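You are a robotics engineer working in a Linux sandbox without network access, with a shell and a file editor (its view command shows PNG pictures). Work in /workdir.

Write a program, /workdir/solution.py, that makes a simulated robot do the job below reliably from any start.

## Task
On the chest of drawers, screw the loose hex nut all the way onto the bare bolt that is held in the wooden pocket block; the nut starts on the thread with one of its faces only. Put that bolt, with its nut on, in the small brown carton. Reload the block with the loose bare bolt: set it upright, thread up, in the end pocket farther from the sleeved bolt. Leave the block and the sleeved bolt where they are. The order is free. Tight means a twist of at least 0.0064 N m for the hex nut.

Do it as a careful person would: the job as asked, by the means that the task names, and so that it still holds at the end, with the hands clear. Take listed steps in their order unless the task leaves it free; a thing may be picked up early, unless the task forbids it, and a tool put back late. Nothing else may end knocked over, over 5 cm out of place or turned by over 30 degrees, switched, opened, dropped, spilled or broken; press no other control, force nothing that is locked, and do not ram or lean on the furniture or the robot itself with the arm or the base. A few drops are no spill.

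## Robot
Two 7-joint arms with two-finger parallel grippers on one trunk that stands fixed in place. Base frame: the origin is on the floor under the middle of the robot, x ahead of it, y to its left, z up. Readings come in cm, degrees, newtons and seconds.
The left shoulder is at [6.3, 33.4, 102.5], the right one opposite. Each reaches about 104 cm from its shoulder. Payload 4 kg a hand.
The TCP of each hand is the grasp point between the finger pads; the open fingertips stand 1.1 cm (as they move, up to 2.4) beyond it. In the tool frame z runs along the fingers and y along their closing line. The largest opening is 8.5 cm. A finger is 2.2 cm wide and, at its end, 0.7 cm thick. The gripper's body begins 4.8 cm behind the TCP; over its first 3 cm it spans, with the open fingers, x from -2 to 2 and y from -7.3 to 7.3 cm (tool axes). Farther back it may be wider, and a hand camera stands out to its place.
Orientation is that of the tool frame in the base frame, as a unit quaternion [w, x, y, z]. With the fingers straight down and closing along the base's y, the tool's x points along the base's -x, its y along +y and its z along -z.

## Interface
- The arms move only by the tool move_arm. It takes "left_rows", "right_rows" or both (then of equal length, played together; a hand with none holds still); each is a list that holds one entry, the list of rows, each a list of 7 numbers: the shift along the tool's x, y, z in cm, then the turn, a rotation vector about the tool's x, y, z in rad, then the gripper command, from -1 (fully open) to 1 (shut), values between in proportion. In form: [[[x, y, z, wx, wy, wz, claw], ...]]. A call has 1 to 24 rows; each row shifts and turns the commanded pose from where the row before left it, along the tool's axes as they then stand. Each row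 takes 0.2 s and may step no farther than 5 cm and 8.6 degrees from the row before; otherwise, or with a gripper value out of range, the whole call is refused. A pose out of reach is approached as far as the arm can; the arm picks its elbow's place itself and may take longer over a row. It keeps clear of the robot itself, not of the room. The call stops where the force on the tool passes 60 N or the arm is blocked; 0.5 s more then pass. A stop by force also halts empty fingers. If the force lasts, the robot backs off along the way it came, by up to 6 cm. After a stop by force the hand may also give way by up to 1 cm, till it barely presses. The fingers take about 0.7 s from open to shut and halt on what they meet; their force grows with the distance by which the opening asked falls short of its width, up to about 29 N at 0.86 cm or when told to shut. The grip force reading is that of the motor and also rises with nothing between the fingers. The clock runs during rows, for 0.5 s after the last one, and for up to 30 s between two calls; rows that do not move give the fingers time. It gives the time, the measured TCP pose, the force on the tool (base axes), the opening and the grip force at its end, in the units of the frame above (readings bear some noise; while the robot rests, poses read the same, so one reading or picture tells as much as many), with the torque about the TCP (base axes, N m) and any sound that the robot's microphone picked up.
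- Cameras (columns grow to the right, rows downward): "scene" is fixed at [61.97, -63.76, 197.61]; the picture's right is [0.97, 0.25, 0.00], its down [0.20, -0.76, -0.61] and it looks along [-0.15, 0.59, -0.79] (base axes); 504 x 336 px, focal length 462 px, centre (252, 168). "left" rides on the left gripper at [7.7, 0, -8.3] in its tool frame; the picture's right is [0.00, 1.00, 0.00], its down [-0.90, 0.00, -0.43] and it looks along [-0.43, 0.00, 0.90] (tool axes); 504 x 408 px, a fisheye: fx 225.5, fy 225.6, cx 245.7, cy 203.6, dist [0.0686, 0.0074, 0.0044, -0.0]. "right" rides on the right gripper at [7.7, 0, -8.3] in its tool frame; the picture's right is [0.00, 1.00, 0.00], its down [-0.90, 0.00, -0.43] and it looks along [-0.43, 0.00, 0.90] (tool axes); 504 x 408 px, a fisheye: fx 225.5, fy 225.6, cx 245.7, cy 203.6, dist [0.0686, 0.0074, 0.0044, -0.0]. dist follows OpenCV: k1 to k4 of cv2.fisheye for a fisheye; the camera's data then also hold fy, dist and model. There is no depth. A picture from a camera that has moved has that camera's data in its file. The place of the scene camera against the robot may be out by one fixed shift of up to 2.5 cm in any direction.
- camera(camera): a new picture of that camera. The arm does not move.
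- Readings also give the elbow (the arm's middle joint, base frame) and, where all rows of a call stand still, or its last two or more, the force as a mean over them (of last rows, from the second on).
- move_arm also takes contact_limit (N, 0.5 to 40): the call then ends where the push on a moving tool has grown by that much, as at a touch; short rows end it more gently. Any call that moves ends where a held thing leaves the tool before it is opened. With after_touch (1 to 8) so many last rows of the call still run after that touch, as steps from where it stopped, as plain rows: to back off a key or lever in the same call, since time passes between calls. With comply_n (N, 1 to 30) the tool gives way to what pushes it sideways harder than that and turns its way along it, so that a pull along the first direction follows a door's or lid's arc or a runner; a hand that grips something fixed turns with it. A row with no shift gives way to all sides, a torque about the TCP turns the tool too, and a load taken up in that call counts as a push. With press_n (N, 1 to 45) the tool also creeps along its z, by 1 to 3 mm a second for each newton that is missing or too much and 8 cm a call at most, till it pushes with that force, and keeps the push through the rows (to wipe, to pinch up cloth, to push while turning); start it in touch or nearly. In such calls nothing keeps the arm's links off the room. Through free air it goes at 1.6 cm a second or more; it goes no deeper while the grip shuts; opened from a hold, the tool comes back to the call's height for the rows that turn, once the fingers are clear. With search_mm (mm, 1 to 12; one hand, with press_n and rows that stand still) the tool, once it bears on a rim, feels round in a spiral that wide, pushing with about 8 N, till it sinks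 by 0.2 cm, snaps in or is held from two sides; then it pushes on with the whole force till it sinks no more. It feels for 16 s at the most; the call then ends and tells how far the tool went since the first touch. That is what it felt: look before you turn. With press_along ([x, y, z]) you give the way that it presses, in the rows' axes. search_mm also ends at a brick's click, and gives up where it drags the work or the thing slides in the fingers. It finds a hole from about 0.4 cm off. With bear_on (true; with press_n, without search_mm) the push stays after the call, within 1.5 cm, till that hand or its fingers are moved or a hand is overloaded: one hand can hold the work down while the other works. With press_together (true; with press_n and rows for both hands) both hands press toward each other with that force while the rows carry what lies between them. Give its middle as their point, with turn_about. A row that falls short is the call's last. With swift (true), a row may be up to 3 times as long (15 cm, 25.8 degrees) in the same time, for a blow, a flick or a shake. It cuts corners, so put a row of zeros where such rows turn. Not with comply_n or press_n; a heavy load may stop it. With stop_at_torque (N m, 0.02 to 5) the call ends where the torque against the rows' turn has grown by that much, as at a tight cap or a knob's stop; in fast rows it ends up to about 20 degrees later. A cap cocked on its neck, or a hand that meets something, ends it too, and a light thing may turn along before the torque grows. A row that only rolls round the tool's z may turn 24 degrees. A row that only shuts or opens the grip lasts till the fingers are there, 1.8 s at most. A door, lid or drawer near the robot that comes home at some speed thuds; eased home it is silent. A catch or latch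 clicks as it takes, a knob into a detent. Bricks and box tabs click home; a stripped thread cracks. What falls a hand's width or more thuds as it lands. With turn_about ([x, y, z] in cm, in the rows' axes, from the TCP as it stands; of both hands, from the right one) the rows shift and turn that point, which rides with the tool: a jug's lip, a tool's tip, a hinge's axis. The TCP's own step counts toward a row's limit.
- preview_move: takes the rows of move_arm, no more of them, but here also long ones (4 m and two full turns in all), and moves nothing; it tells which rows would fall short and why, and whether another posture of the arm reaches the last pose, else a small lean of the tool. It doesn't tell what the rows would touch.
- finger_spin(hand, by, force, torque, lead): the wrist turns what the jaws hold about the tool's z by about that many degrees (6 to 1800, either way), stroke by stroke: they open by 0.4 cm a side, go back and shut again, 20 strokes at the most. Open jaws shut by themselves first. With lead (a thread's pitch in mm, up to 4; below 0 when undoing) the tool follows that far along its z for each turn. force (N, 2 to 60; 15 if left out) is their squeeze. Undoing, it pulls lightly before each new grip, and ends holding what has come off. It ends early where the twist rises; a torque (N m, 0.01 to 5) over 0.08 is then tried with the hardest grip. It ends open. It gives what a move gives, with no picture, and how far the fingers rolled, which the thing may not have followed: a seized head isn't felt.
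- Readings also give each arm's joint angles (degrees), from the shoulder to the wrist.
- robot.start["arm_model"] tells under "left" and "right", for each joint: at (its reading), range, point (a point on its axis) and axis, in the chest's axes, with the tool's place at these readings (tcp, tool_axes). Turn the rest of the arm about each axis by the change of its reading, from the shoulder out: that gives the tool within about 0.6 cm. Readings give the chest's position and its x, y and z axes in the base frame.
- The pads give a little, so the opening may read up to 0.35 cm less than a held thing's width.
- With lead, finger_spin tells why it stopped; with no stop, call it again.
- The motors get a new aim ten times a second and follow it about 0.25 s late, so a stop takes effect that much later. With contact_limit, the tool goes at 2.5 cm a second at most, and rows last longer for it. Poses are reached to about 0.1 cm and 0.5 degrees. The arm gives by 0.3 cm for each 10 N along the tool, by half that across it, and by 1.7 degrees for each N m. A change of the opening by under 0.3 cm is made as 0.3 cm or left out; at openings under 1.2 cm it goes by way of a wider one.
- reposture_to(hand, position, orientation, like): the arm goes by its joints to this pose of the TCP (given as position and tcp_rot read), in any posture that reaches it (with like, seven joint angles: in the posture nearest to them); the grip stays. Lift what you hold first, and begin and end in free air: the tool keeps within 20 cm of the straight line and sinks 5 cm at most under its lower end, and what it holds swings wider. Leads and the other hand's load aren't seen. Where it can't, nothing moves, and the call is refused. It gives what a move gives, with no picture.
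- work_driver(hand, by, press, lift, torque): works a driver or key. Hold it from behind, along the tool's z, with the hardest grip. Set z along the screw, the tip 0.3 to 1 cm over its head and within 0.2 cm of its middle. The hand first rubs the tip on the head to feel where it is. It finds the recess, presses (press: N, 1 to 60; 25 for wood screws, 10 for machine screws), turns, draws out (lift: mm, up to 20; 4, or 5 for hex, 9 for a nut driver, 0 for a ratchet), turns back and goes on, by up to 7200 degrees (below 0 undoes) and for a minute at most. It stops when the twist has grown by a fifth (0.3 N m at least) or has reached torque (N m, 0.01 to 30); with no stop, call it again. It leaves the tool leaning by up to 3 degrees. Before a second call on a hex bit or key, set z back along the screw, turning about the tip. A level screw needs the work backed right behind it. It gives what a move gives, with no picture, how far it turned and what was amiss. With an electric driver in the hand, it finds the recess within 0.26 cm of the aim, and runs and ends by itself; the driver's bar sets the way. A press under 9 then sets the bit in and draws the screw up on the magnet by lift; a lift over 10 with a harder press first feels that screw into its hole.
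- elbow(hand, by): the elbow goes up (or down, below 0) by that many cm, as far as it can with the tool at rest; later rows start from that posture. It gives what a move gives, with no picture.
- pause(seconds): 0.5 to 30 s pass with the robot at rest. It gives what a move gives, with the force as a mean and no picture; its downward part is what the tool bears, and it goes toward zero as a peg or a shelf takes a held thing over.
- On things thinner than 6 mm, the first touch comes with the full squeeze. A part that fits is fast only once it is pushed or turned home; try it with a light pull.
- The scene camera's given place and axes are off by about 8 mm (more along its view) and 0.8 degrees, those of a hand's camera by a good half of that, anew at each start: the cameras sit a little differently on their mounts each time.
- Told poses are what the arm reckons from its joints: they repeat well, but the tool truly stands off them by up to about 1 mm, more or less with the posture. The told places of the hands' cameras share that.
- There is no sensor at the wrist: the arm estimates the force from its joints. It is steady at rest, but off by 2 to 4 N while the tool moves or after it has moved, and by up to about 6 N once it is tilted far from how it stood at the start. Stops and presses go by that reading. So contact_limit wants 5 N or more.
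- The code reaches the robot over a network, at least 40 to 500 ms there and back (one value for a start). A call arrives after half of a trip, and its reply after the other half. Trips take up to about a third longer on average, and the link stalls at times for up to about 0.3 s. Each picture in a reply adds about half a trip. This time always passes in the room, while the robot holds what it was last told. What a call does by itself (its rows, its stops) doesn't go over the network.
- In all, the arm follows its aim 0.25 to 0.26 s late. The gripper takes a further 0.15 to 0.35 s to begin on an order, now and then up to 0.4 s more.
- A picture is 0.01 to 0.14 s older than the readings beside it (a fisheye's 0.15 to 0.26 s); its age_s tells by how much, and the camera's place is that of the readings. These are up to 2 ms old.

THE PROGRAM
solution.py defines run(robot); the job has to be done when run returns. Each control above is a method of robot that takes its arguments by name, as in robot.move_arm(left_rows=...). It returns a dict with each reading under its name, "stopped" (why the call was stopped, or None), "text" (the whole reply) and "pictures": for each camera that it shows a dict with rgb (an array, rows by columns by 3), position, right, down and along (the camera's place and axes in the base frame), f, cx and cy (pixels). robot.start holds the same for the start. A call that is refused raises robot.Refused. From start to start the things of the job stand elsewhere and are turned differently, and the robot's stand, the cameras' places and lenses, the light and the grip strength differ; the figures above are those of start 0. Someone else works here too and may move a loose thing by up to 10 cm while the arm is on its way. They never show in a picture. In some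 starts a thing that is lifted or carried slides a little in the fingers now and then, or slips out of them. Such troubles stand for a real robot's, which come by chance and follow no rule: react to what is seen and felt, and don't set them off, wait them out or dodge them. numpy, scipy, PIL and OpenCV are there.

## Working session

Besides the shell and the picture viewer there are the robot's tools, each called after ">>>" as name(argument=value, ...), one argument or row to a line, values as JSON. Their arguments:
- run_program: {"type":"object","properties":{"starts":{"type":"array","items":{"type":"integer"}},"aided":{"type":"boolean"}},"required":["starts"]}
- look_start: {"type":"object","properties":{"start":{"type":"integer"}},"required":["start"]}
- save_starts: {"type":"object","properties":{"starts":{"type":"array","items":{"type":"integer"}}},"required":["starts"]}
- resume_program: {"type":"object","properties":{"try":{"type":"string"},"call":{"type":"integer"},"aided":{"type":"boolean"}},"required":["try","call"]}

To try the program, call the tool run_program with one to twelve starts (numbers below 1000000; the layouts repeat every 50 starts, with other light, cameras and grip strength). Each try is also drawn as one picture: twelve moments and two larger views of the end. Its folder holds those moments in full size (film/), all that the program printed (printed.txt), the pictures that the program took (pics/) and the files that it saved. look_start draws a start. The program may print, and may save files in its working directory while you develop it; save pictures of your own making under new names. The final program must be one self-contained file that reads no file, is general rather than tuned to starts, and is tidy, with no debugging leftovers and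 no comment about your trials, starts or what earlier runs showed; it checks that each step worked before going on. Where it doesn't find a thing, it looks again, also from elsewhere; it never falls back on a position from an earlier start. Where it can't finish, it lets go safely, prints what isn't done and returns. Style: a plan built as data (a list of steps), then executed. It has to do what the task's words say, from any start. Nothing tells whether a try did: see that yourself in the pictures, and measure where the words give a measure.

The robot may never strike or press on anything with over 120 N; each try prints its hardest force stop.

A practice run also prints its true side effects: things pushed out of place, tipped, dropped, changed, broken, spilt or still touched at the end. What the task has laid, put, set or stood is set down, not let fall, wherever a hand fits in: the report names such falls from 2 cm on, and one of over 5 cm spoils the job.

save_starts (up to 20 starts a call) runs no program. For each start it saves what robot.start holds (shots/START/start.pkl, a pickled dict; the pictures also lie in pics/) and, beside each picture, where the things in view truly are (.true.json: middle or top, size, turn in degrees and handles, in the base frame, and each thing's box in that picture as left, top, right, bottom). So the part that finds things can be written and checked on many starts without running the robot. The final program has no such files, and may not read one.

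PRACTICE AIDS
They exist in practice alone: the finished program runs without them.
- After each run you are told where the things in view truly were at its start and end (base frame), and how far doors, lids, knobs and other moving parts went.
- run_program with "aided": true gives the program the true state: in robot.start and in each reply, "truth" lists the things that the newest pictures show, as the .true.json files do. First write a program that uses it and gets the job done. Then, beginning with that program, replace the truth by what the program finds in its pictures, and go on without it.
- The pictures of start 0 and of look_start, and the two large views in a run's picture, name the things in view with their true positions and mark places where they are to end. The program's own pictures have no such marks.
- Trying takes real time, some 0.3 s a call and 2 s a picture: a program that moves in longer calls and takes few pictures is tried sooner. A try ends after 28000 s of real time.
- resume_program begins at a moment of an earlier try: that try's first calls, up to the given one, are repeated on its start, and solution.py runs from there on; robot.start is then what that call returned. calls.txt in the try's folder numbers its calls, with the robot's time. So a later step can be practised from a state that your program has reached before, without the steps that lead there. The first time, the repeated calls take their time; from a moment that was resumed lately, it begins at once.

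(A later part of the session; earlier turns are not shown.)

View /workdir/v/a.png

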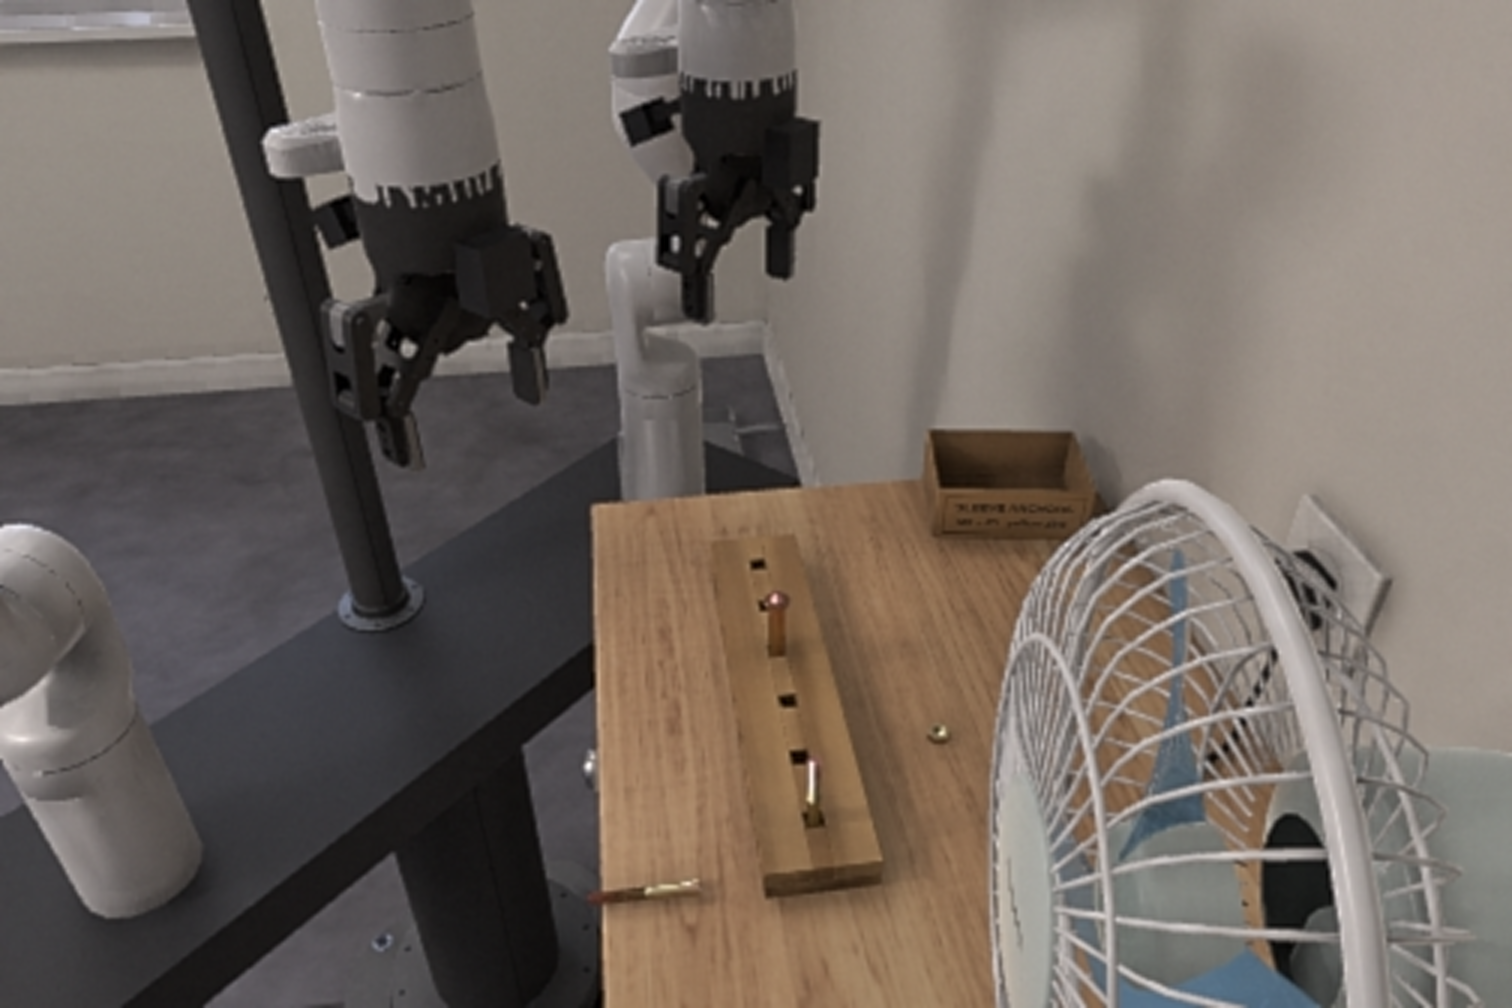

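View /workdir/v/b.png

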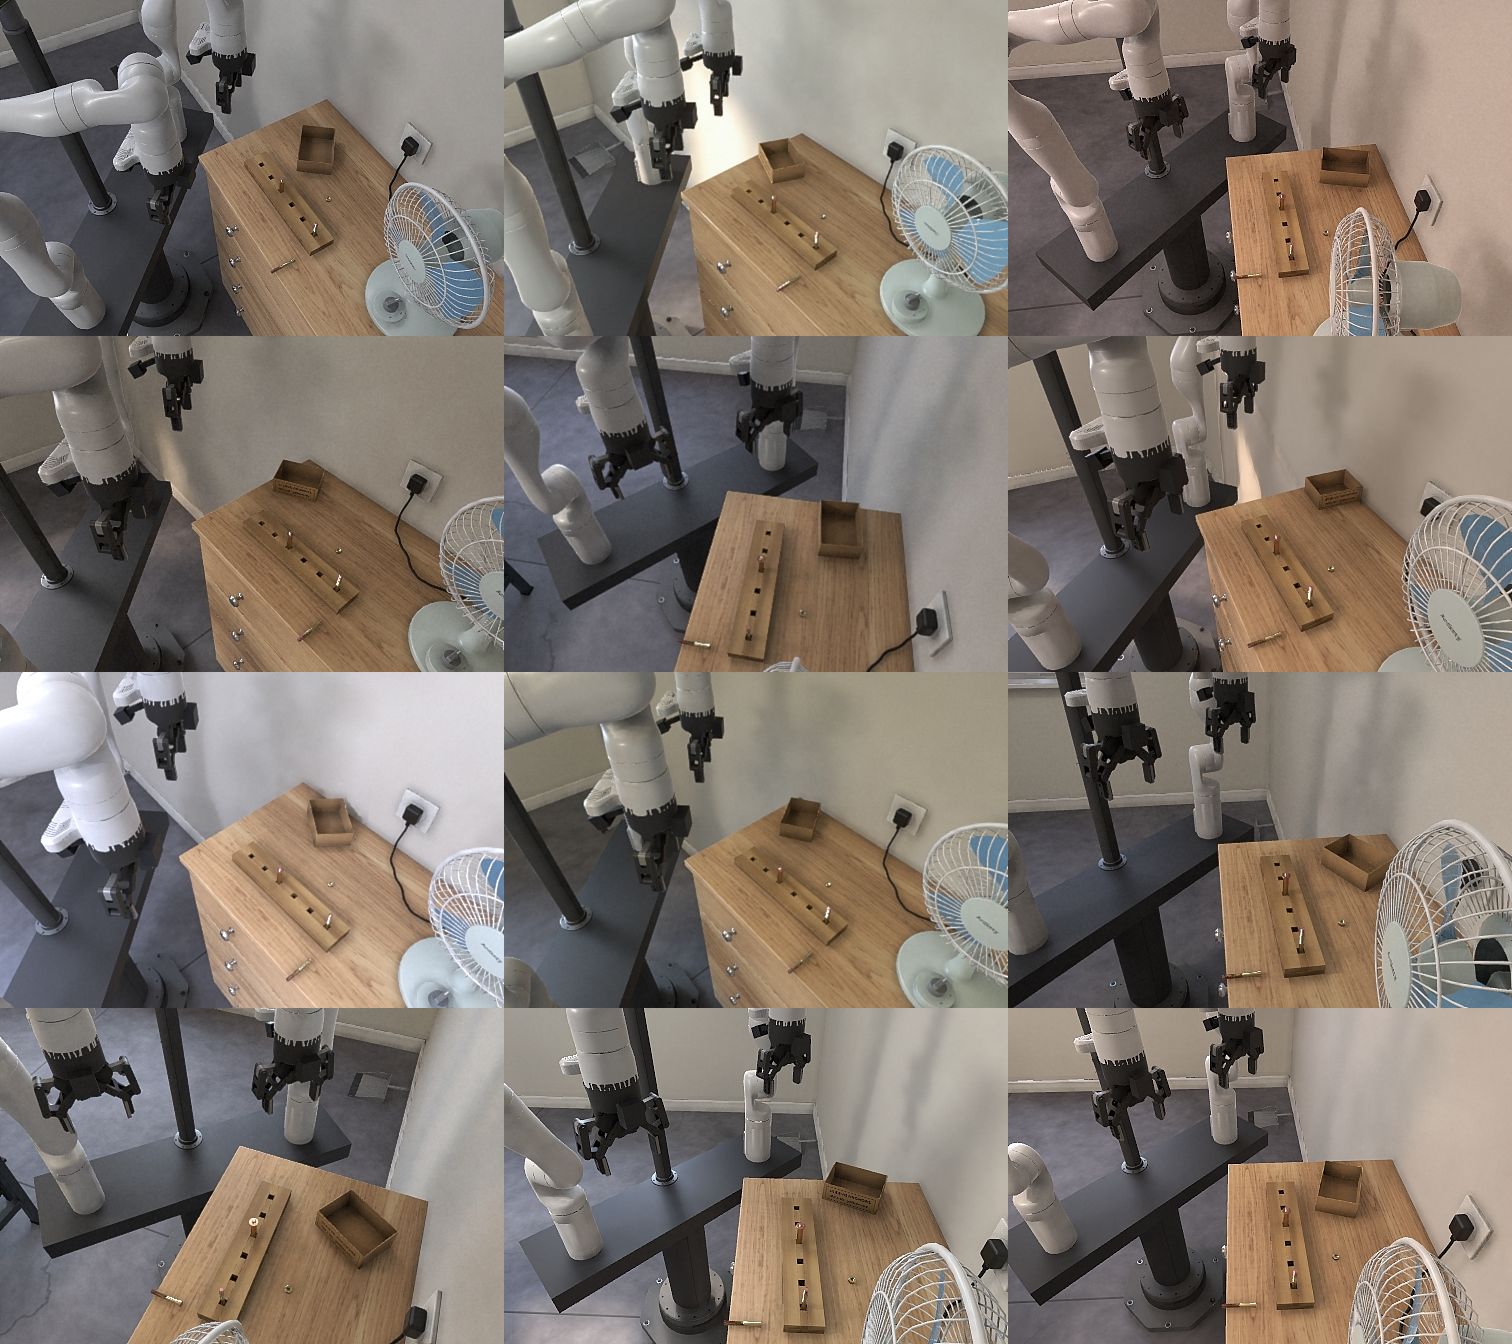

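View /workdir/v/c.png

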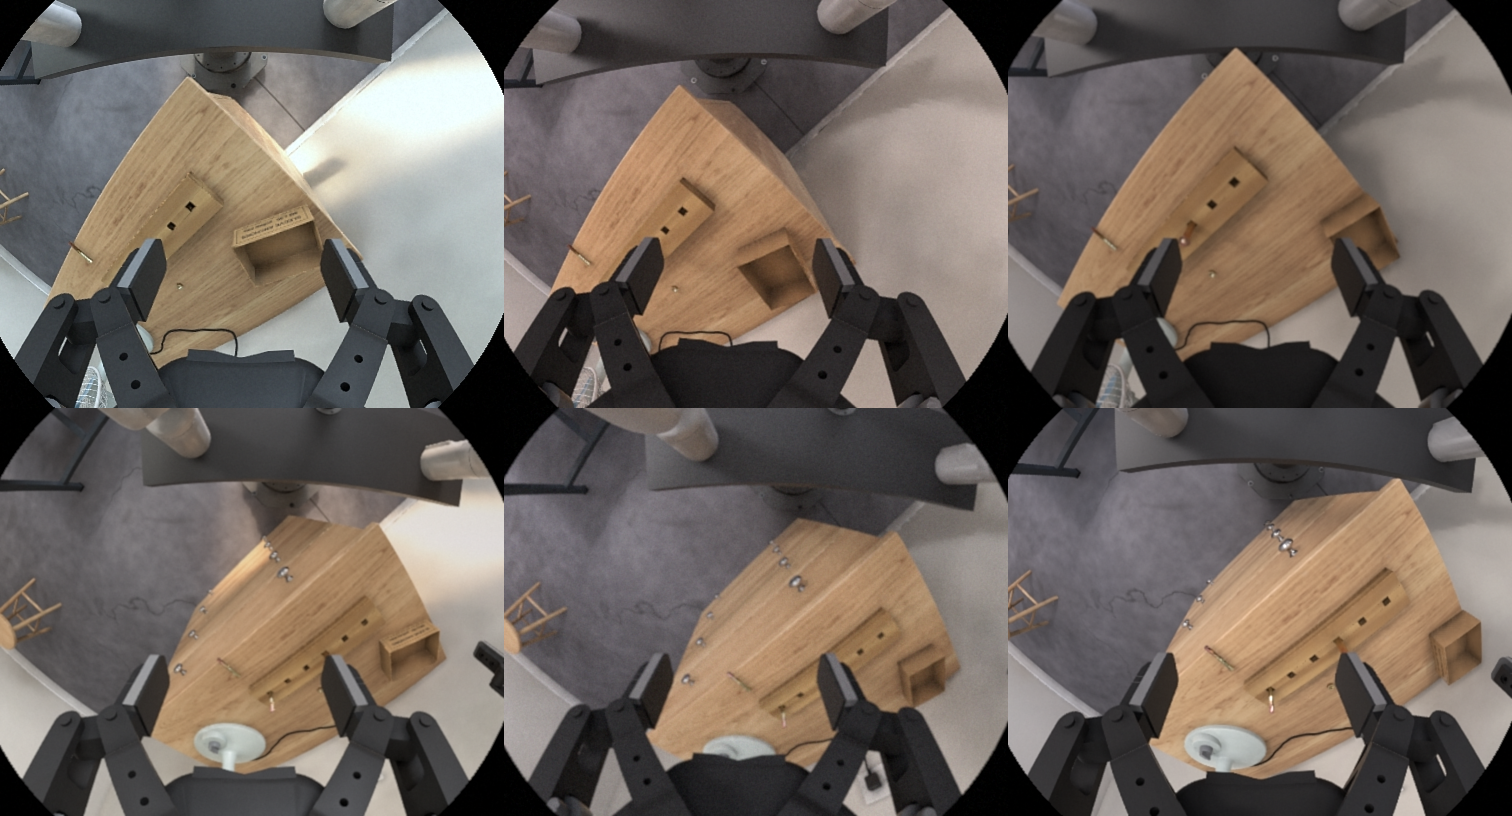

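```bash
cd /workdir && cat > lib.py <<'E'
import numpy as np, time
from scipy.spatial.transform import Rotation as Rot
def q2R(q): return Rot.from_quat([q[1],q[2],q[3],q[0]]).as_matrix()
def R2q(R):
    q=Rot.from_matrix(R).as_quat(); return [float(q[3]),float(q[0]),float(q[1]),float(q[2])]
def down(yaw):
    return Rot.from_euler('z',yaw,degrees=True).as_matrix()@np.diag([-1.,1,-1])
def rot(axis,deg):
    a=np.array(axis,float); return Rot.from_rotvec(a/np.linalg.norm(a)*np.radians(deg)).as_matrix()
def claw(gap): return float(np.clip(1-2*gap/8.5,-1,1))
class Arm:
    def __init__(s,robot,hand):
        s.r=robot; s.h=hand; s.last=robot.start; s.claw=claw(robot.start[hand+'_finger_gap'])
    @property
    def p(s): return np.array(s.last[s.h+'_position'])
    @property
    def R(s): return q2R(s.last[s.h+'_tcp_rot'])
    def rows(s,p,R,step=4.0,turn=8.0,p0=None,R0=None):
        p0=s.p if p0 is None else p0; R0=s.R if R0 is None else R0
        d=np.array(p,float)-p0; w=Rot.from_matrix(R0.T@R).as_rotvec()
        n=int(max(1,np.ceil(np.linalg.norm(d)/step),np.ceil(np.degrees(np.linalg.norm(w))/turn)))
        out=[];Rc=R0
        for i in range(n):
            out.append([*map(float,Rc.T@d/n),*map(float,w/n),s.claw]); Rc=Rc@Rot.from_rotvec(w/n).as_matrix()
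        return out
    def call(s,rows,**k):
        for i in range(0,len(rows),24):
            s.last=s.r.move_arm(**{s.h+'_rows':[rows[i:i+24]]},**k)
            if s.last['stopped']: break
        return s.last
    def go(s,p,R=None,step=4.0,turn=8.0,**k):
        R=s.R if R is None else R
        s.call(s.rows(p,R,step,turn),**k)
        s.show('go',p,R)
    def show(s,tag,p=None,R=None):
        l=s.last;h=s.h
        e='' if p is None else f" err {np.round(s.p-p,2)} {np.degrees(np.linalg.norm(Rot.from_matrix(R.T@s.R).as_rotvec())):.2f}"
        print(tag,h,'t',l['clock'],'p',s.p,e,'F',l[h+'_force'],'M',l[h+'_moment'],'gap',l[h+'_finger_gap'],'gf',l[h+'_gripper_force'],'J',l[h+'_joint angles'],'stop',l['stopped'],list(l.get('pictures',{})))
    def grip(s,gap):
        s.claw=claw(gap); s.call([[0,0,0,0,0,0,s.claw]]); s.show('grip')
E
cat > solution.py <<'E'
import os,sys
def run(robot):
    print(os.getcwd(), os.listdir('.'), __file__, sys.path)
    print([a for a in dir(robot) if not a.startswith('_')])
    try:
        sys.path.insert(0,'/workdir')
        import lib
        print('import ok')
    except Exception as e:
        print('import failed',e); return
    from lib import Arm,down,np
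    print(robot.start['truth'])
    a=Arm(robot,'right')
    a.go([50,-15,115],down(0))
    print(a.last['text'])
    print(a.last.keys())
    r=robot.camera(camera='right')
    print(r['text']); print(r.keys()); print(r['truth'])
E
```

```text
(no output)
```

>>> run_program(
  starts=[4],
  aided=true,
)

```text
start 4: the program ran to its end; ended at 3 s after 2 calls; force stops 0; side effects: none; picture: runs/004_start4/film.png
truly, at the start (base frame, cm): cone bolt middle [57.6, -11.0, 99.4], turned 135.0 degrees; small carton middle [50.3, 28.4, 97.5], turned 36.0 degrees; cone bolt middle [51.9, -20.1, 95.5], turned -45.0 degrees; first pocket of the block top [57.6, -11.0, 96.2], turned 135.0 degrees; flat washer middle [47.0, -0.4, 102.1], turned -165.0 degrees; expansion sleeve middle [47.0, -0.4, 99.5], turned -165.0 degrees; pocket block middle [48.8, -2.1, 96.2], turned 135.0 degrees; hex nut middle [59.4, 1.4, 95.3], turned 45.0 degrees; desk fan plug middle [76.9, 13.3, 109.0], turned -45.0 degrees
truly, at the end (base frame, cm): cone bolt middle [57.6, -11.0, 99.4], turned 135.0 degrees; small carton middle [50.3, 28.4, 97.5], turned 36.0 degrees; cone bolt middle [51.9, -20.1, 95.5], turned -45.0 degrees; first pocket of the block top [57.6, -11.0, 96.2], turned 135.0 degrees; flat washer middle [47.0, -0.4, 102.1], turned -165.0 degrees; expansion sleeve middle [47.0, -0.4, 99.5], turned -165.0 degrees; sleeved and washered bolt middle [47.0, -0.4, 99.4], turned -165.0 degrees; pocket block middle [48.8, -2.1, 96.2], turned 135.0 degrees; hex nut middle [59.4, 1.4, 95.3], turned 45.0 degrees; desk fan vanes middle [79.0, -23.3, 121.5], turned to 0.0 degrees (shut 0.0, open 180.0); desk fan speed dial middle [76.7, -25.0, 99.7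], turned to 0.0 degrees (shut 0.0, open 120.0); desk fan middle [82.4, -20.9, 114.9], turned -55.0 degrees; top chest drawer middle [60.7, -10.1, 81.0], slid to 0.0 (shut 0.0, open 34.3); desk fan cord middle [79.6, 0.6, 96.7]; desk fan plug middle [76.9, 13.3, 109.0], turned -45.0 degrees
truly, parts that move: desk fan vanes turns from 0 (shut) to 180 (open) degrees: 0 at the start, 0 to 0 on the way, 0 at the end; desk fan speed dial turns from 0 (shut) to 120 (open) degrees: 0 at the start, 0 to 0 on the way, 0 at the end; top chest drawer slides from 0 (shut) to 343 (open) mm: 0 at the start, 0 to 0 on the way, 0 at the end
finger_gap', 'right_gripper_force', 'right_joint angles', 'right_elbow', "right joints allow a turn about the tool's z of", 'chest position', 'chest axes', 'truth', 'pictures'])
taken
dict_keys(['stopped', 'text', 'taken', 'truth', 'pictures'])
[{'name': 'cone bolt', 'centre': [57.6, -11.0, 99.4], 'size': [1.2, 1.2, 6.5], 'yaw': 135.0, 'tilt': 0, 'foot_top_z': [96.2, 102.7]}, {'name': 'small carton', 'centre': [50.3, 28.4, 97.5], 'size': [13.0, 9.5, 5.0], 'yaw': 36.0, 'tilt': 0, 'foot_top_z': [95.0, 100.0]}, {'name': 'cone bolt', 'centre': [51.9, -20.1, 95.5], 'size': [1.2, 1.2, 6.5], 'yaw': -45.0, 'tilt': 92, 'foot_top_z': [94.5, 96.4]}, {'name': 'first pocket of the block', 'top': [57.6, -11.0, 96.2], 'size': [1.3, 1.3], 'yaw': 135.0}, {'name': 'flat washer', 'centre': [47.0, -0.4, 102.1], 'size': [1.8, 1.8, 0.2], 'yaw': -165.0, 'tilt': 0, 'foot_top_z': [102.0, 102.1]}, {'name': 'expansion sleeve', 'centre': [47.0, -0.4, 99.5], 'size': [1.2, 1.2, 5.0], 'yaw': -165.0, 'tilt': 0, 'foot_top_z': [97.0, 102.0]}, {'name': 'sleeved and washered bolt', 'centre': [47.0, -0.4, 99.4], 'size': [1.2, 1.2, 6.5], 'yaw': -165.0, 'tilt': 0, 'foot_top_z': [96.2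, 102.7]}, {'name': 'pocket block', 'centre': [48.8, -2.1, 96.2], 'size': [32.0, 7.0, 2.4], 'yaw': 135.0, 'tilt': 0, 'foot_top_z': [95.0, 97.4]}, {'name': 'hex nut', 'centre': [59.4, 1.4, 95.3], 'size': [1.6, 1.4, 0.6], 'yaw': 45.0, 'tilt': 0, 'foot_top_z': [95.0, 95.6]}, {'name': 'desk fan vanes', 'centre': [79.0, -23.3, 121.5], 'moves': 'turns', 'axis': [0.82, 0.57, 0.0], 'pivot': [81.2, -21.8, 121.5], 'now': 0.0, 'shut_open': [0.0, 180.0]}, {'name': 'desk fan speed dial', 'centre': [76.7, -25.0, 99.7], 'handles': [[76.7, -25.0, 99.6]], 'moves': 'turns', 'axis': [0.0, 0.0, -1.0], 'pivot': [76.7, -25.0, 98.6], 'now': 0.0, 'shut_open': [0.0, 120.0]}, {'name': 'desk fan', 'centre': [82.4, -20.9, 114.9], 'size': [26.8, 22.0, 39.9], 'yaw': -55.0, 'tilt': 0, 'foot_top_z': [95.0, 134.9], 'handles': [[82.0, -21.2, 108.7]]}, {'name': 'top chest drawer', 'centre': [60.7, -10.1, 81.0], 'handles': [[34.4, -7.9, 83.1], [62.9, -36.3, 83.1]], 'moves': 'slides', 'axis': [-0.71, -0.71, 0.0], 'now': 0.0, 'shut_open': [0.0, 34.3]}, {'name': 'desk fan cord', 'centre': [79.6, 0.6, 96.7], 'corners': [[90.8, -15.1, 95.9], [75.8, 12.9, 99.6], [74.9, 10.5, 95.4], [90.8, -15.1, 95.9]], 'top_z': 106.0}, {'name': 'desk fan plug', 'centre': [76.9, 13.3, 109.0], 'size': [3.6, 4.0, 4.3], 'yaw': -45.0, 'tilt': 90, 'foot_top_z': [107.0, 111.0]}]
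```

```bash
cd /workdir && ls -R runs/004_start4 | head -40; cut -c1-1500 runs/004_start4/printed.txt | head -40; cat runs/004_start4/calls.txt
```

```text
runs/004_start4:
calls.txt
film
film.png
pics
printed.txt
solution.py

runs/004_start4/film:
00_0s.png
01_0s.png
02_0s.png
03_0s.png
04_0s.png
05_0s.png
06_3s.png
07_3s.png
08_3s.png
09_3s.png
10_3s.png
11_3s.png

runs/004_start4/pics:
000_left.json
000_left.png
000_right.json
000_right.png
000_scene.json
000_scene.png
002_right.json
002_right.png
['Refused', 'start']
import ok
[{'name': 'cone bolt', 'centre': [57.6, -11.0, 99.4], 'size': [1.2, 1.2, 6.5], 'yaw': 135.0, 'tilt': 0, 'foot_top_z': [96.2, 102.7]}, {'name': 'small carton', 'centre': [50.3, 28.4, 97.5], 'size': [13.0, 9.5, 5.0], 'yaw': 36.0, 'tilt': 0, 'foot_top_z': [95.0, 100.0]}, {'name': 'cone bolt', 'centre': [51.9, -20.1, 95.5], 'size': [1.2, 1.2, 6.5], 'yaw': -45.0, 'tilt': 92, 'foot_top_z': [94.5, 96.4]}, {'name': 'first pocket of the block', 'top': [57.6, -11.0, 96.2], 'size': [1.3, 1.3], 'yaw': 135.0}, {'name': 'flat washer', 'centre': [47.0, -0.4, 102.1], 'size': [1.8, 1.8, 0.2], 'yaw': -165.0, 'tilt': 0, 'foot_top_z': [102.0, 102.1]}, {'name': 'expansion sleeve', 'centre': [47.0, -0.4, 99.5], 'size': [1.2, 1.2, 5.0], 'yaw': -165.0, 'tilt': 0, 'foot_top_z': [97.0, 102.0]}, {'name': 'pocket block', 'centre': [48.8, -2.1, 96.2], 'size': [32.0, 7.0, 2.4], 'yaw': 135.0, 'tilt': 0, 'foot_top_z': [95.0, 97.4]}, {'name': 'hex nut', 'centre': [59.4, 1.4, 95.3], 'size': [1.6, 1.4, 0.6], 'yaw': 45.0, 'tilt': 0, 'foot_top_z': [95.0, 95.6]}, {'name': 'desk fan plug', 'centre': [76.9, 13.3, 109.0], 'size': [3.6, 4.0, 4.3], 'yaw': -45.0, 'tilt': 90, 'foot_top_z': [107.0, 111.0]}]
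go right t 2.6 p [ 49.88 -14.98 115.11]  err [-0.12  0.02  0.11] 0.11 F [-0.2, 0.5, -1.5] M [0.04, 0.03, -0.07] gap 8.53 gf 0.0 J [22.5, 22.9, 0.6, 58.3, -0.3, 98.9, 158.0] stop None []
clock: 2.6
left_position: [36.35, 9.61, 119.11]
left_tcp_rot: [0.0, -0.001, 1.0, 0.001]
left_force: [-0.3, -0.1, 0.1]
left_moment: [0.01, -0.02, -0.02]
left_finger_gap: 8.53
left_gripper_force: 0.0
left_joint angles: [35.9, 10.4, -2.0, 68.3, 0.4, 101.4, 142.1]
left_elbow: [12.39, 28.99, 143.9]
right_position: [49.88, -14.98, 115.11]
right_tcp_rot: [0.0, 0.001, 1.0, 0.0]
right_force: [-0.2, 0.5, -1.5]
right_moment: [0.04, 0.03, -0.07]
right_finger_gap: 8.53
right_gripper_force: 0.0
right_joint angles: [22.5, 22.9, 0.6, 58.3, -0.3, 98.9, 158.0]
right_elbow: [21.28, -27.2, 141.2]
right joints allow a turn about the tool's z of: [360.0, -20.0]
chest position: [0.01, 0.02, 102.48]
chest axes: [[1.0, 0.0, 0.0], [0.0, 1.0, 0.0], [0.0, 0.0, 1.0]]
dict_keys(['stopped', 'text', 'clock', 'left_position', 'left_tcp_rot', 'left_force', 'left_moment', 'left_finger_gap', 'left_gripper_force', 'left_joint angles', 'left_elbow', 'right_position', 'right_tcp_rot', 'right_force', 'right_moment', 'right_finger_gap', 'right_gripper_force', 'right_joint angles', 'right_elbow', "right joints allow a turn about the tool's z of", 'chest position', 'chest axes', 'truth', 'pictures'])
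taken
dict_keys(['stopped', 'text', 'taken', 'truth', 'pictures'])
[{'name': 'cone bolt', 'centre': [57.6, -11.0, 99.4], 'size': [1.2, 1.2, 6.5], 'yaw': 135.0, 'tilt': 0, 'foot_top_z': [96.2, 102.7]}, {'name': 'small carton', 'centre': [50.3, 28.4, 97.5], 'size': [13.0, 9.5, 5.0], 'yaw': 36.0, 'tilt': 0, 'foot_top_z': [95.0, 100.0]}, {'name': 'cone bolt', 'centre': [51.9, -20.1, 95.5], 'size': [1.2, 1.2, 6.5], 'yaw': -45.0, 'tilt': 92, 'foot_top_z': [94.5, 96.4]}, {'name': 'first pocket of the block', 'top': [57.6, -11.0, 96.2], 'size': [1.3, 1.3], 'yaw': 135.0}, {'name': 'flat washer', 'centre': [47.0, -0.4, 102.1], 'size': [1.8, 1.8, 0.2], 'yaw': -165.0, 'tilt': 0, 'foot_top_z': [102.0, 102.1]}, {'name': 'expansion sleeve', 'centre': [47.0, -0.4, 99.5], 'size': [1.2, 1.2, 5.0], 'yaw': -165.0, 'tilt': 0, 'foot_top_z': [97.0, 102.0]}, {'name': 'sleeved and washered bolt', 'centre': [47.0, -0.4, 99.4], 'size': [1.2, 1.2, 6.5], 'yaw': -165.0, 'tilt': 0, 'foot_top_z': [96.2, 102.7]}, {'name': 'pocket block', 'centre': [48.8, -2.1, 96.2], 'size': [32.0, 7.0, 2.4], 'yaw': 135.0, 'tilt': 0, 'foot_top_z': [95.0, 97.4]}, {'name': 'hex nut', 'centre': [59.4, 1.4, 95.3], 'size': [1.6, 1.4, 0.6], 'yaw': 45.0, 'tilt': 0, 'foot_top_z': [95.0, 95.6]}, {'name': 'desk fan vanes', 'centre': [79.0, -23.3, 121.5], 'moves': 'turns', 'axis': [0.82, 0.57, 0.0], 'pivot': [81.2, -21.8, 121.5], 'now': 0.0, 'shut_open': [0.0, 180.0]}, {'name': 'desk fan speed dial', 'centre': [76.7, -25.0, 99.7], 'handles': [[76.7, -25.0, 99.6]], 'moves': 'turns', 'axis': [0.0, 0.0, 
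1 2.6 s move_arm
2 3.0 s camera
```

```bash
cd /workdir && cat > solution.py <<'E'
import sys
sys.path.insert(0,'/workdir')
from lib import *
def run(robot):
    T=robot.start['truth']
    a=Arm(robot,'right'); b=Arm(robot,'left')
    nut=np.array([t for t in T if t['name']=='hex nut'][0]['centre'])
    B=np.array([t for t in T if t['name']=='cone bolt' and t['tilt']<45][0]['centre'])
    L=np.array([t for t in T if t['name']=='cone bolt' and t['tilt']>45][0]['centre'])
    b.go([35,30,122],down(0))
    cam=lambda: robot.camera(camera='right')
    a.go([nut[0],nut[1],108],down(0)); cam()
    a.go([nut[0]+2,nut[1],98],down(0)); cam()
    a.go([nut[0],nut[1],108],down(0))
    a.go([B[0],B[1],110],down(0)); cam()
    a.go([B[0],B[1],103],down(0)); cam()
    a.go([B[0],B[1],110],down(0))
    a.go([L[0],L[1],108],down(45)); cam()
    a.go([L[0],L[1],98],down(45)); cam()
    a.go([L[0],L[1],108],down(45))
    a.go([L[0],L[1],108],down(-10)); cam()
    a.go([L[0]+2,L[1],98],down(-10)); cam()
    a.go([L[0],L[1],110],down(0))
    a.grip(1.4); cam()
    robot.camera(camera='scene')
    for x in (64,68,70,72,74):
        r=robot.preview_move(right_rows=[a.rows([x,-10.9,105],down(0),step=400,turn=400)])
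        print(x,r['text'],r.keys())
E
```

```text
(no output)
```

>>> run_program(
  starts=[4],
  aided=true,
)

```text
start 4: the program ran to its end; ended at 34 s after 29 calls; force stops 0; side effects: none; picture: runs/005_start4/film.png
truly, at the start (base frame, cm): cone bolt middle [57.6, -11.0, 99.4], turned 135.0 degrees; small carton middle [50.3, 28.4, 97.5], turned 36.0 degrees; cone bolt middle [51.9, -20.1, 95.5], turned -45.0 degrees; first pocket of the block top [57.6, -11.0, 96.2], turned 135.0 degrees; flat washer middle [47.0, -0.4, 102.1], turned -165.0 degrees; expansion sleeve middle [47.0, -0.4, 99.5], turned -165.0 degrees; pocket block middle [48.8, -2.1, 96.2], turned 135.0 degrees; hex nut middle [59.4, 1.4, 95.3], turned 45.0 degrees; desk fan plug middle [76.9, 13.3, 109.0], turned -45.0 degrees
truly, at the end (base frame, cm): cone bolt middle [57.6, -11.0, 99.4], turned 135.0 degrees; small carton middle [50.3, 28.4, 97.5], turned 36.0 degrees; cone bolt middle [51.9, -20.1, 95.5], turned -45.0 degrees; first pocket of the block top [57.6, -11.0, 96.2], turned 135.0 degrees; flat washer middle [47.0, -0.4, 102.1], turned -165.0 degrees; pocket block middle [48.8, -2.1, 96.2], turned 135.0 degrees; expansion sleeve middle [47.0, -0.4, 99.5], turned -165.0 degrees; sleeved and washered bolt middle [47.0, -0.4, 99.4], turned -165.0 degrees; hex nut middle [59.4, 1.4, 95.3], turned 45.0 degrees; desk fan vanes middle [79.0, -23.3, 121.5], turned to 0.0 degrees (shut 0.0, open 180.0); desk fan middle [82.4, -20.9, 114.9], turned -55.0 degrees; top chest drawer middle [60.7, -10.1, 81.0], slid to 0.0 (shut 0.0, open 34.3); desk fan cord middle [79.6, 0.6, 96.7]; desk fan plug middle [76.9, 13.3, 109.0], turned -45.0 degrees
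truly, parts that move: top chest drawer slides from 0 (shut) to 343 (open) mm: 0 at the start, 0 to 0 on the way, 0 at the end; desk fan speed dial turns from 0 (shut) to 120 (open) degrees: 0 at the start, 0 to 0 on the way, 0 at the end; desk fan vanes turns from 0 (shut) to 180 (open) degrees: 0 at the start, 0 to 0 on the way, 0 at the end; second chest drawer slides from 0 (shut) to 343 (open) mm: 0 at the start, 0 to 0 on the way, 0 at the end
4] stop None []
go right t 19.8 p [ 51.85 -20.08  98.03]  err [-0.05  0.02  0.03] 0.48 F [0.3, -0.7, -1.0] M [0.11, 0.04, 0.0] gap 8.53 gf 0.0 J [-22.5, 48.0, -77.9, 83.8, 47.1, 85.5, 170.3] stop None []
go right t 21.9 p [ 51.91 -20.16 107.98]  err [ 0.01 -0.06 -0.02] 0.29 F [1.0, -0.9, -2.2] M [0.22, 0.11, -0.13] gap 8.53 gf 0.0 J [-20.9, 43.1, -81.4, 70.0, 42.9, 98.6, 175.9] stop None []
go right t 24.1 p [ 51.85 -19.99 107.99]  err [-0.05  0.11 -0.01] 0.34 F [-0.1, 0.1, -1.0] M [-0.12, 0.01, -0.01] gap 8.53 gf 0.1 J [-18.0, 36.8, -68.0, 69.9, 34.0, 93.9, 127.3] stop None []
go right t 26.1 p [ 53.91 -20.11  98.01]  err [ 0.01 -0.01  0.01] 0.33 F [0.3, -0.8, -0.6] M [0.14, 0.07, -0.22] gap 8.53 gf 0.1 J [-18.7, 43.6, -65.4, 79.6, 39.1, 81.2, 123.8] stop None []
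go right t 28.5 p [ 51.86 -20.15 110.04]  err [-0.04 -0.05  0.04] 0.28 F [0.2, 0.6, -0.4] M [-0.11, 0.03, -0.04] gap 8.53 gf 0.1 J [-18.2, 37.0, -70.5, 66.7, 35.0, 97.4, 137.2] stop None []
grip right t 30.4 p [ 51.9  -20.13 109.96]  F [0.2, 0.6, -0.5] M [-0.12, 0.0, -0.03] gap 1.44 gf 0.1 J [-18.1, 37.0, -70.5, 66.7, 35.0, 97.4, 137.2] stop None []
64 every row is in reach dict_keys(['stopped', 'text', 'every row is in reach', 'truth', 'pictures'])
68 right hand would fall short: row 1 (row 1: joint 4, 6 at its end (1 is at the shoulder); short by 0.5 cm and 0.0 degrees; another posture of the arm reaches the last pose) dict_keys(['stopped', 'text', 'right hand would fall short', 'truth', 'pictures'])
70 right hand would fall short: row 1 (row 1: joint 4, 6 at its end (1 is at the shoulder); short by 2.8 cm and 0.0 degrees; no clear posture reaches the last pose from here; it does with the tool turned by [0.0, -15.0, 0.0] degrees about the base axes) dict_keys(['stopped', 'text', 'right hand would fall short', 'truth', 'pictures'])
72 right hand would fall short: row 1 (row 1: joint 4, 6 at its end (1 is at the shoulder); short by 5.0 cm and 0.0 degrees; no clear posture reaches the last pose from here; it does with the tool turned by [21.0, -21.0, 0.0] degrees about the base axes) dict_keys(['stopped', 'text', 'right hand would fall short', 'truth', 'pictures'])
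74 right hand would fall short: row 1 (row 1: joint 4, 6 at its end (1 is at the shoulder); short by 7.0 cm and 0.0 degrees; no clear posture reaches the last pose from here; it does with the tool turned by [21.0, -21.0, 0.0] degrees about the base axes) dict_keys(['stopped', 'text', 'right hand would fall short', 'truth', 'pictures'])
```

```bash
cd /workdir && cut -c1-250 runs/005_start4/printed.txt | head -22; ls runs/005_start4/pics/*.png; cat > tile.py <<'E'
import sys,cv2,numpy as np,glob
def tile(ims,cols):
    h=max(i.shape[0] for i in ims); w=max(i.shape[1] for i in ims)
    rows=(len(ims)+cols-1)//cols
    out=np.zeros((rows*h,cols*w,3),np.uint8)
    for k,i in enumerate(ims):
        if i.ndim==2: i=cv2.cvtColor(i,cv2.COLOR_GRAY2BGR)
        out[k//cols*h:k//cols*h+i.shape[0],k%cols*w:k%cols*w+i.shape[1]]=i
    return out
if __name__=='__main__':
    cols=int(sys.argv[2]); ims=[]
    for f in sys.argv[3:]:
        i=cv2.imread(f); cv2.putText(i,f.split('/')[-1],(5,15),0,0.5,(0,255,0),1); ims.append(i)
    cv2.imwrite(sys.argv[1],tile(ims,cols))
E
python3 tile.py v/a.png 3 $(ls runs/005_start4/pics/*.png | grep -v 000_ | head -9)
```

```text
go left t 2.0 p [ 34.98  30.1  122.06]  err [-0.02  0.1   0.06] 0.16 F [1.0, -0.9, 1.5] M [0.27, 0.13, -0.27] gap 8.53 gf 0.0 J [16.6, -1.9, 10.7, 76.3, 0.2, 105.6, 174.0] stop None []
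go right t 4.8 p [ 59.37   1.5  108.04]  err [-0.03  0.1   0.04] 0.00 F [0.0, -0.3, -0.2] M [0.1, 0.04, -0.01] gap 8.53 gf 0.0 J [32.6, 56.5, -1.9, 8.6, 1.7, 114.9, 147.1] stop None []
go right t 7.0 p [61.44  1.32 97.94]  err [ 0.04 -0.08 -0.06] 0.16 F [0.1, 0.0, -1.6] M [0.13, 0.03, -0.1] gap 8.53 gf 0.1 J [31.6, 53.6, -0.3, 33.9, 0.2, 92.7, 148.2] stop None []
go right t 9.5 p [ 59.41   1.47 108.05]  err [0.01 0.07 0.05] 0.00 F [-1.8, 0.7, -1.2] M [-0.07, -0.16, -0.05] gap 8.53 gf 0.1 J [32.7, 56.2, -0.5, 9.1, 0.4, 114.6, 147.2] stop None []
go right t 11.3 p [ 57.58 -11.11 109.99]  err [-0.02 -0.11 -0.01] 0.34 F [-0.2, 0.4, -0.9] M [-0.01, 0.07, -0.05] gap 8.53 gf 0.1 J [21.7, 36.1, -2.5, 45.8, 1.3, 97.8, 156.5] stop None []
go right t 13.2 p [ 57.66 -11.02 103.03]  err [ 0.06 -0.02  0.03] 0.34 F [0.1, -0.1, -0.3] M [0.07, -0.04, -0.07] gap 8.53 gf 0.0 J [22.4, 36.4, -1.2, 58.0, 0.8, 85.9, 156.7] stop None []
go right t 15.0 p [ 57.56 -10.94 109.9 ]  err [-0.04  0.06 -0.1 ] 0.16 F [0.3, 0.3, -2.0] M [-0.11, 0.14, -0.14] gap 8.53 gf 0.0 J [22.4, 36.4, -1.7, 45.4, 1.1, 98.1, 156.5] stop None []
go right t 17.7 p [ 51.93 -20.17 108.  ]  err [ 0.03 -0.07  0.  ] 0.42 F [0.0, -0.6, -0.8] M [0.17, 0.0, -0.08] gap 8.53 gf 0.0 J [-20.9, 43.1, -81.6, 69.9, 43.1, 98.7, 175.4] stop None []
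go right t 19.8 p [ 51.85 -20.08  98.03]  err [-0.05  0.02  0.03] 0.48 F [0.3, -0.7, -1.0] M [0.11, 0.04, 0.0] gap 8.53 gf 0.0 J [-22.5, 48.0, -77.9, 83.8, 47.1, 85.5, 170.3] stop None []
go right t 21.9 p [ 51.91 -20.16 107.98]  err [ 0.01 -0.06 -0.02] 0.29 F [1.0, -0.9, -2.2] M [0.22, 0.11, -0.13] gap 8.53 gf 0.0 J [-20.9, 43.1, -81.4, 70.0, 42.9, 98.6, 175.9] stop None []
go right t 24.1 p [ 51.85 -19.99 107.99]  err [-0.05  0.11 -0.01] 0.34 F [-0.1, 0.1, -1.0] M [-0.12, 0.01, -0.01] gap 8.53 gf 0.1 J [-18.0, 36.8, -68.0, 69.9, 34.0, 93.9, 127.3] stop None []
go right t 26.1 p [ 53.91 -20.11  98.01]  err [ 0.01 -0.01  0.01] 0.33 F [0.3, -0.8, -0.6] M [0.14, 0.07, -0.22] gap 8.53 gf 0.1 J [-18.7, 43.6, -65.4, 79.6, 39.1, 81.2, 123.8] stop None []
go right t 28.5 p [ 51.86 -20.15 110.04]  err [-0.04 -0.05  0.04] 0.28 F [0.2, 0.6, -0.4] M [-0.11, 0.03, -0.04] gap 8.53 gf 0.1 J [-18.2, 37.0, -70.5, 66.7, 35.0, 97.4, 137.2] stop None []
grip right t 30.4 p [ 51.9  -20.13 109.96]  F [0.2, 0.6, -0.5] M [-0.12, 0.0, -0.03] gap 1.44 gf 0.1 J [-18.1, 37.0, -70.5, 66.7, 35.0, 97.4, 137.2] stop None []
64 every row is in reach dict_keys(['stopped', 'text', 'every row is in reach', 'truth', 'pictures'])
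68 right hand would fall short: row 1 (row 1: joint 4, 6 at its end (1 is at the shoulder); short by 0.5 cm and 0.0 degrees; another posture of the arm reaches the last pose) dict_keys(['stopped', 'text', 'right hand would fall short', 'truth', 'pict
70 right hand would fall short: row 1 (row 1: joint 4, 6 at its end (1 is at the shoulder); short by 2.8 cm and 0.0 degrees; no clear posture reaches the last pose from here; it does with the tool turned by [0.0, -15.0, 0.0] degrees about the base ax
72 right hand would fall short: row 1 (row 1: joint 4, 6 at its end (1 is at the shoulder); short by 5.0 cm and 0.0 degrees; no clear posture reaches the last pose from here; it does with the tool turned by [21.0, -21.0, 0.0] degrees about the base a
74 right hand would fall short: row 1 (row 1: joint 4, 6 at its end (1 is at the shoulder); short by 7.0 cm and 0.0 degrees; no clear posture reaches the last pose from here; it does with the tool turned by [21.0, -21.0, 0.0] degrees about the base a
runs/005_start4/pics/000_left.png
runs/005_start4/pics/000_right.png
runs/005_start4/pics/000_scene.png
runs/005_start4/pics/003_right.png
runs/005_start4/pics/006_right.png
runs/005_start4/pics/010_right.png
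runs/005_start4/pics/012_right.png
runs/005_start4/pics/016_right.png
runs/005_start4/pics/018_right.png
runs/005_start4/pics/022_right.png
runs/005_start4/pics/024_right.png
runs/005_start4/pics/028_right.png
runs/005_start4/pics/029_scene.png
```

View /workdir/v/a.png

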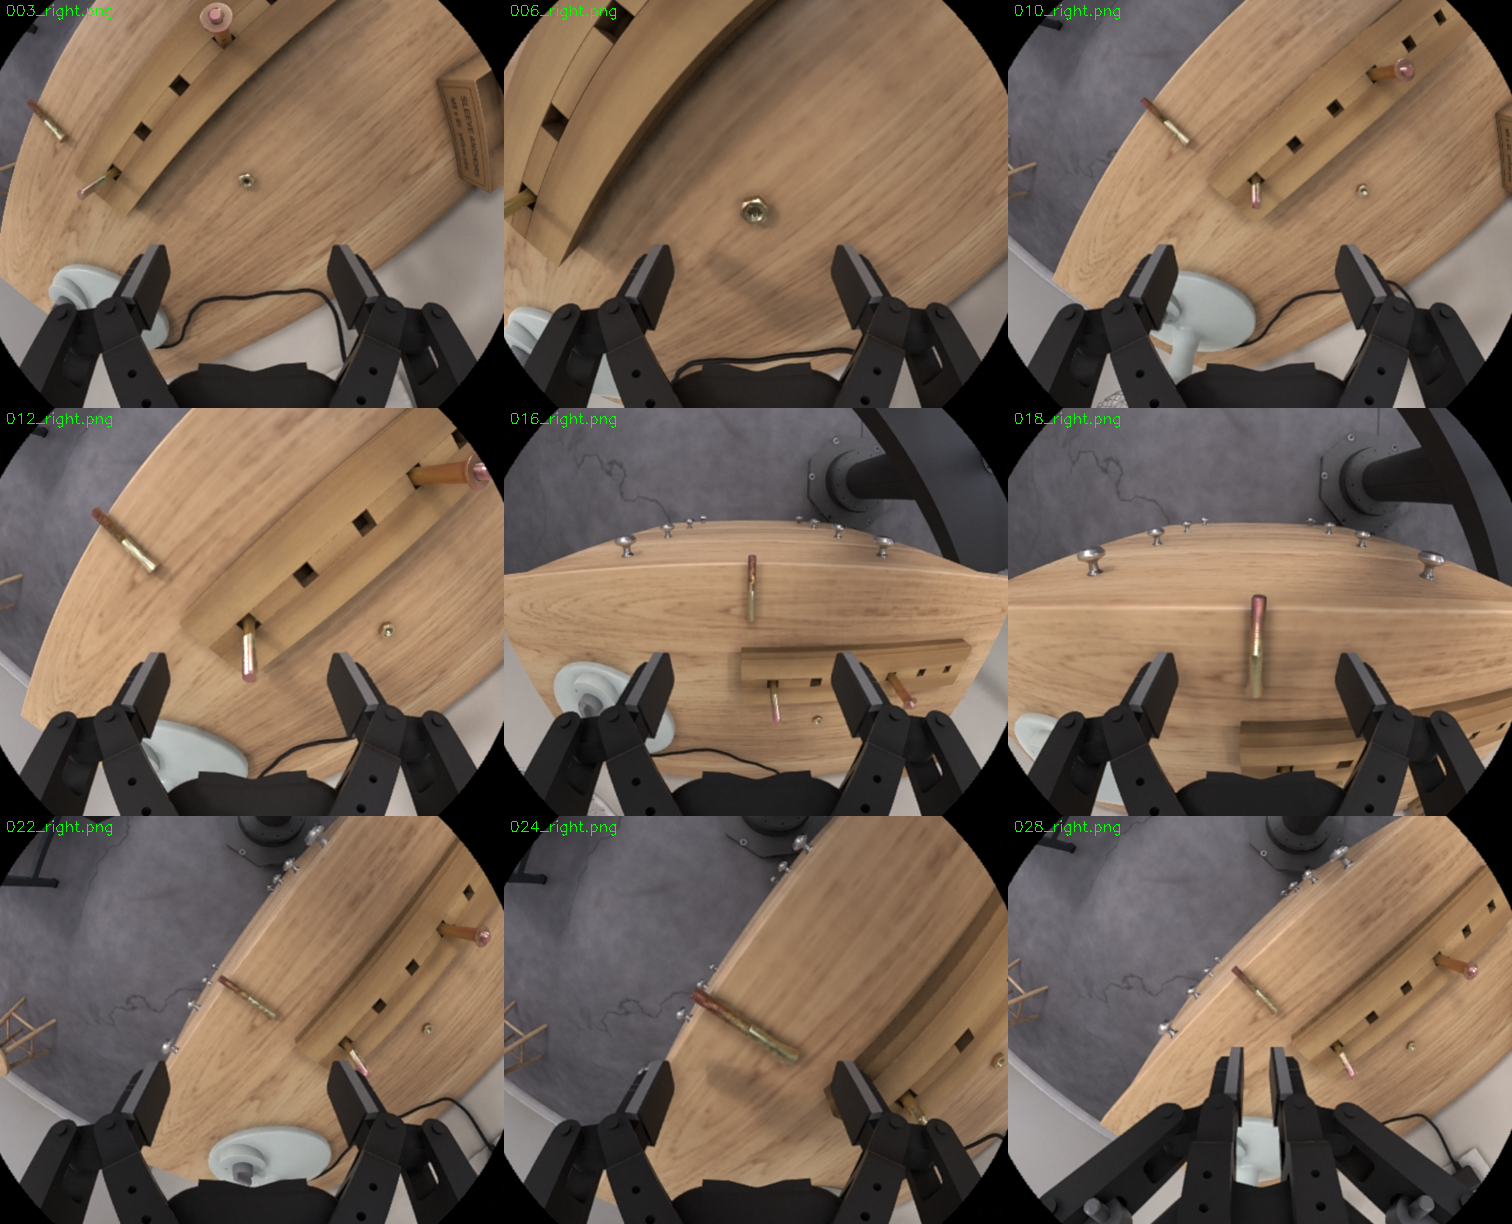

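```bash
cd /workdir && python3 -c "
import cv2,numpy as np
from tile import tile
def crop(n,x,y,r=40,s=6): 
    i=cv2.imread(f'runs/005_start4/pics/{n:03d}_right.png'); return cv2.resize(i[y-r:y+r,x-r:x+r],(480,480),interpolation=cv2.INTER_CUBIC)
cv2.imwrite('v/a.png',tile([crop(6,251,210,25),crop(3,247,181,20),crop(12,249,240,50),crop(18,249,238,60),crop(24,243,210,65),crop(12,125,132,45),crop(3,216,30,30),crop(12,364,115,30),crop(28,250,265,50)],3))
"
```

```text
(no output)
```

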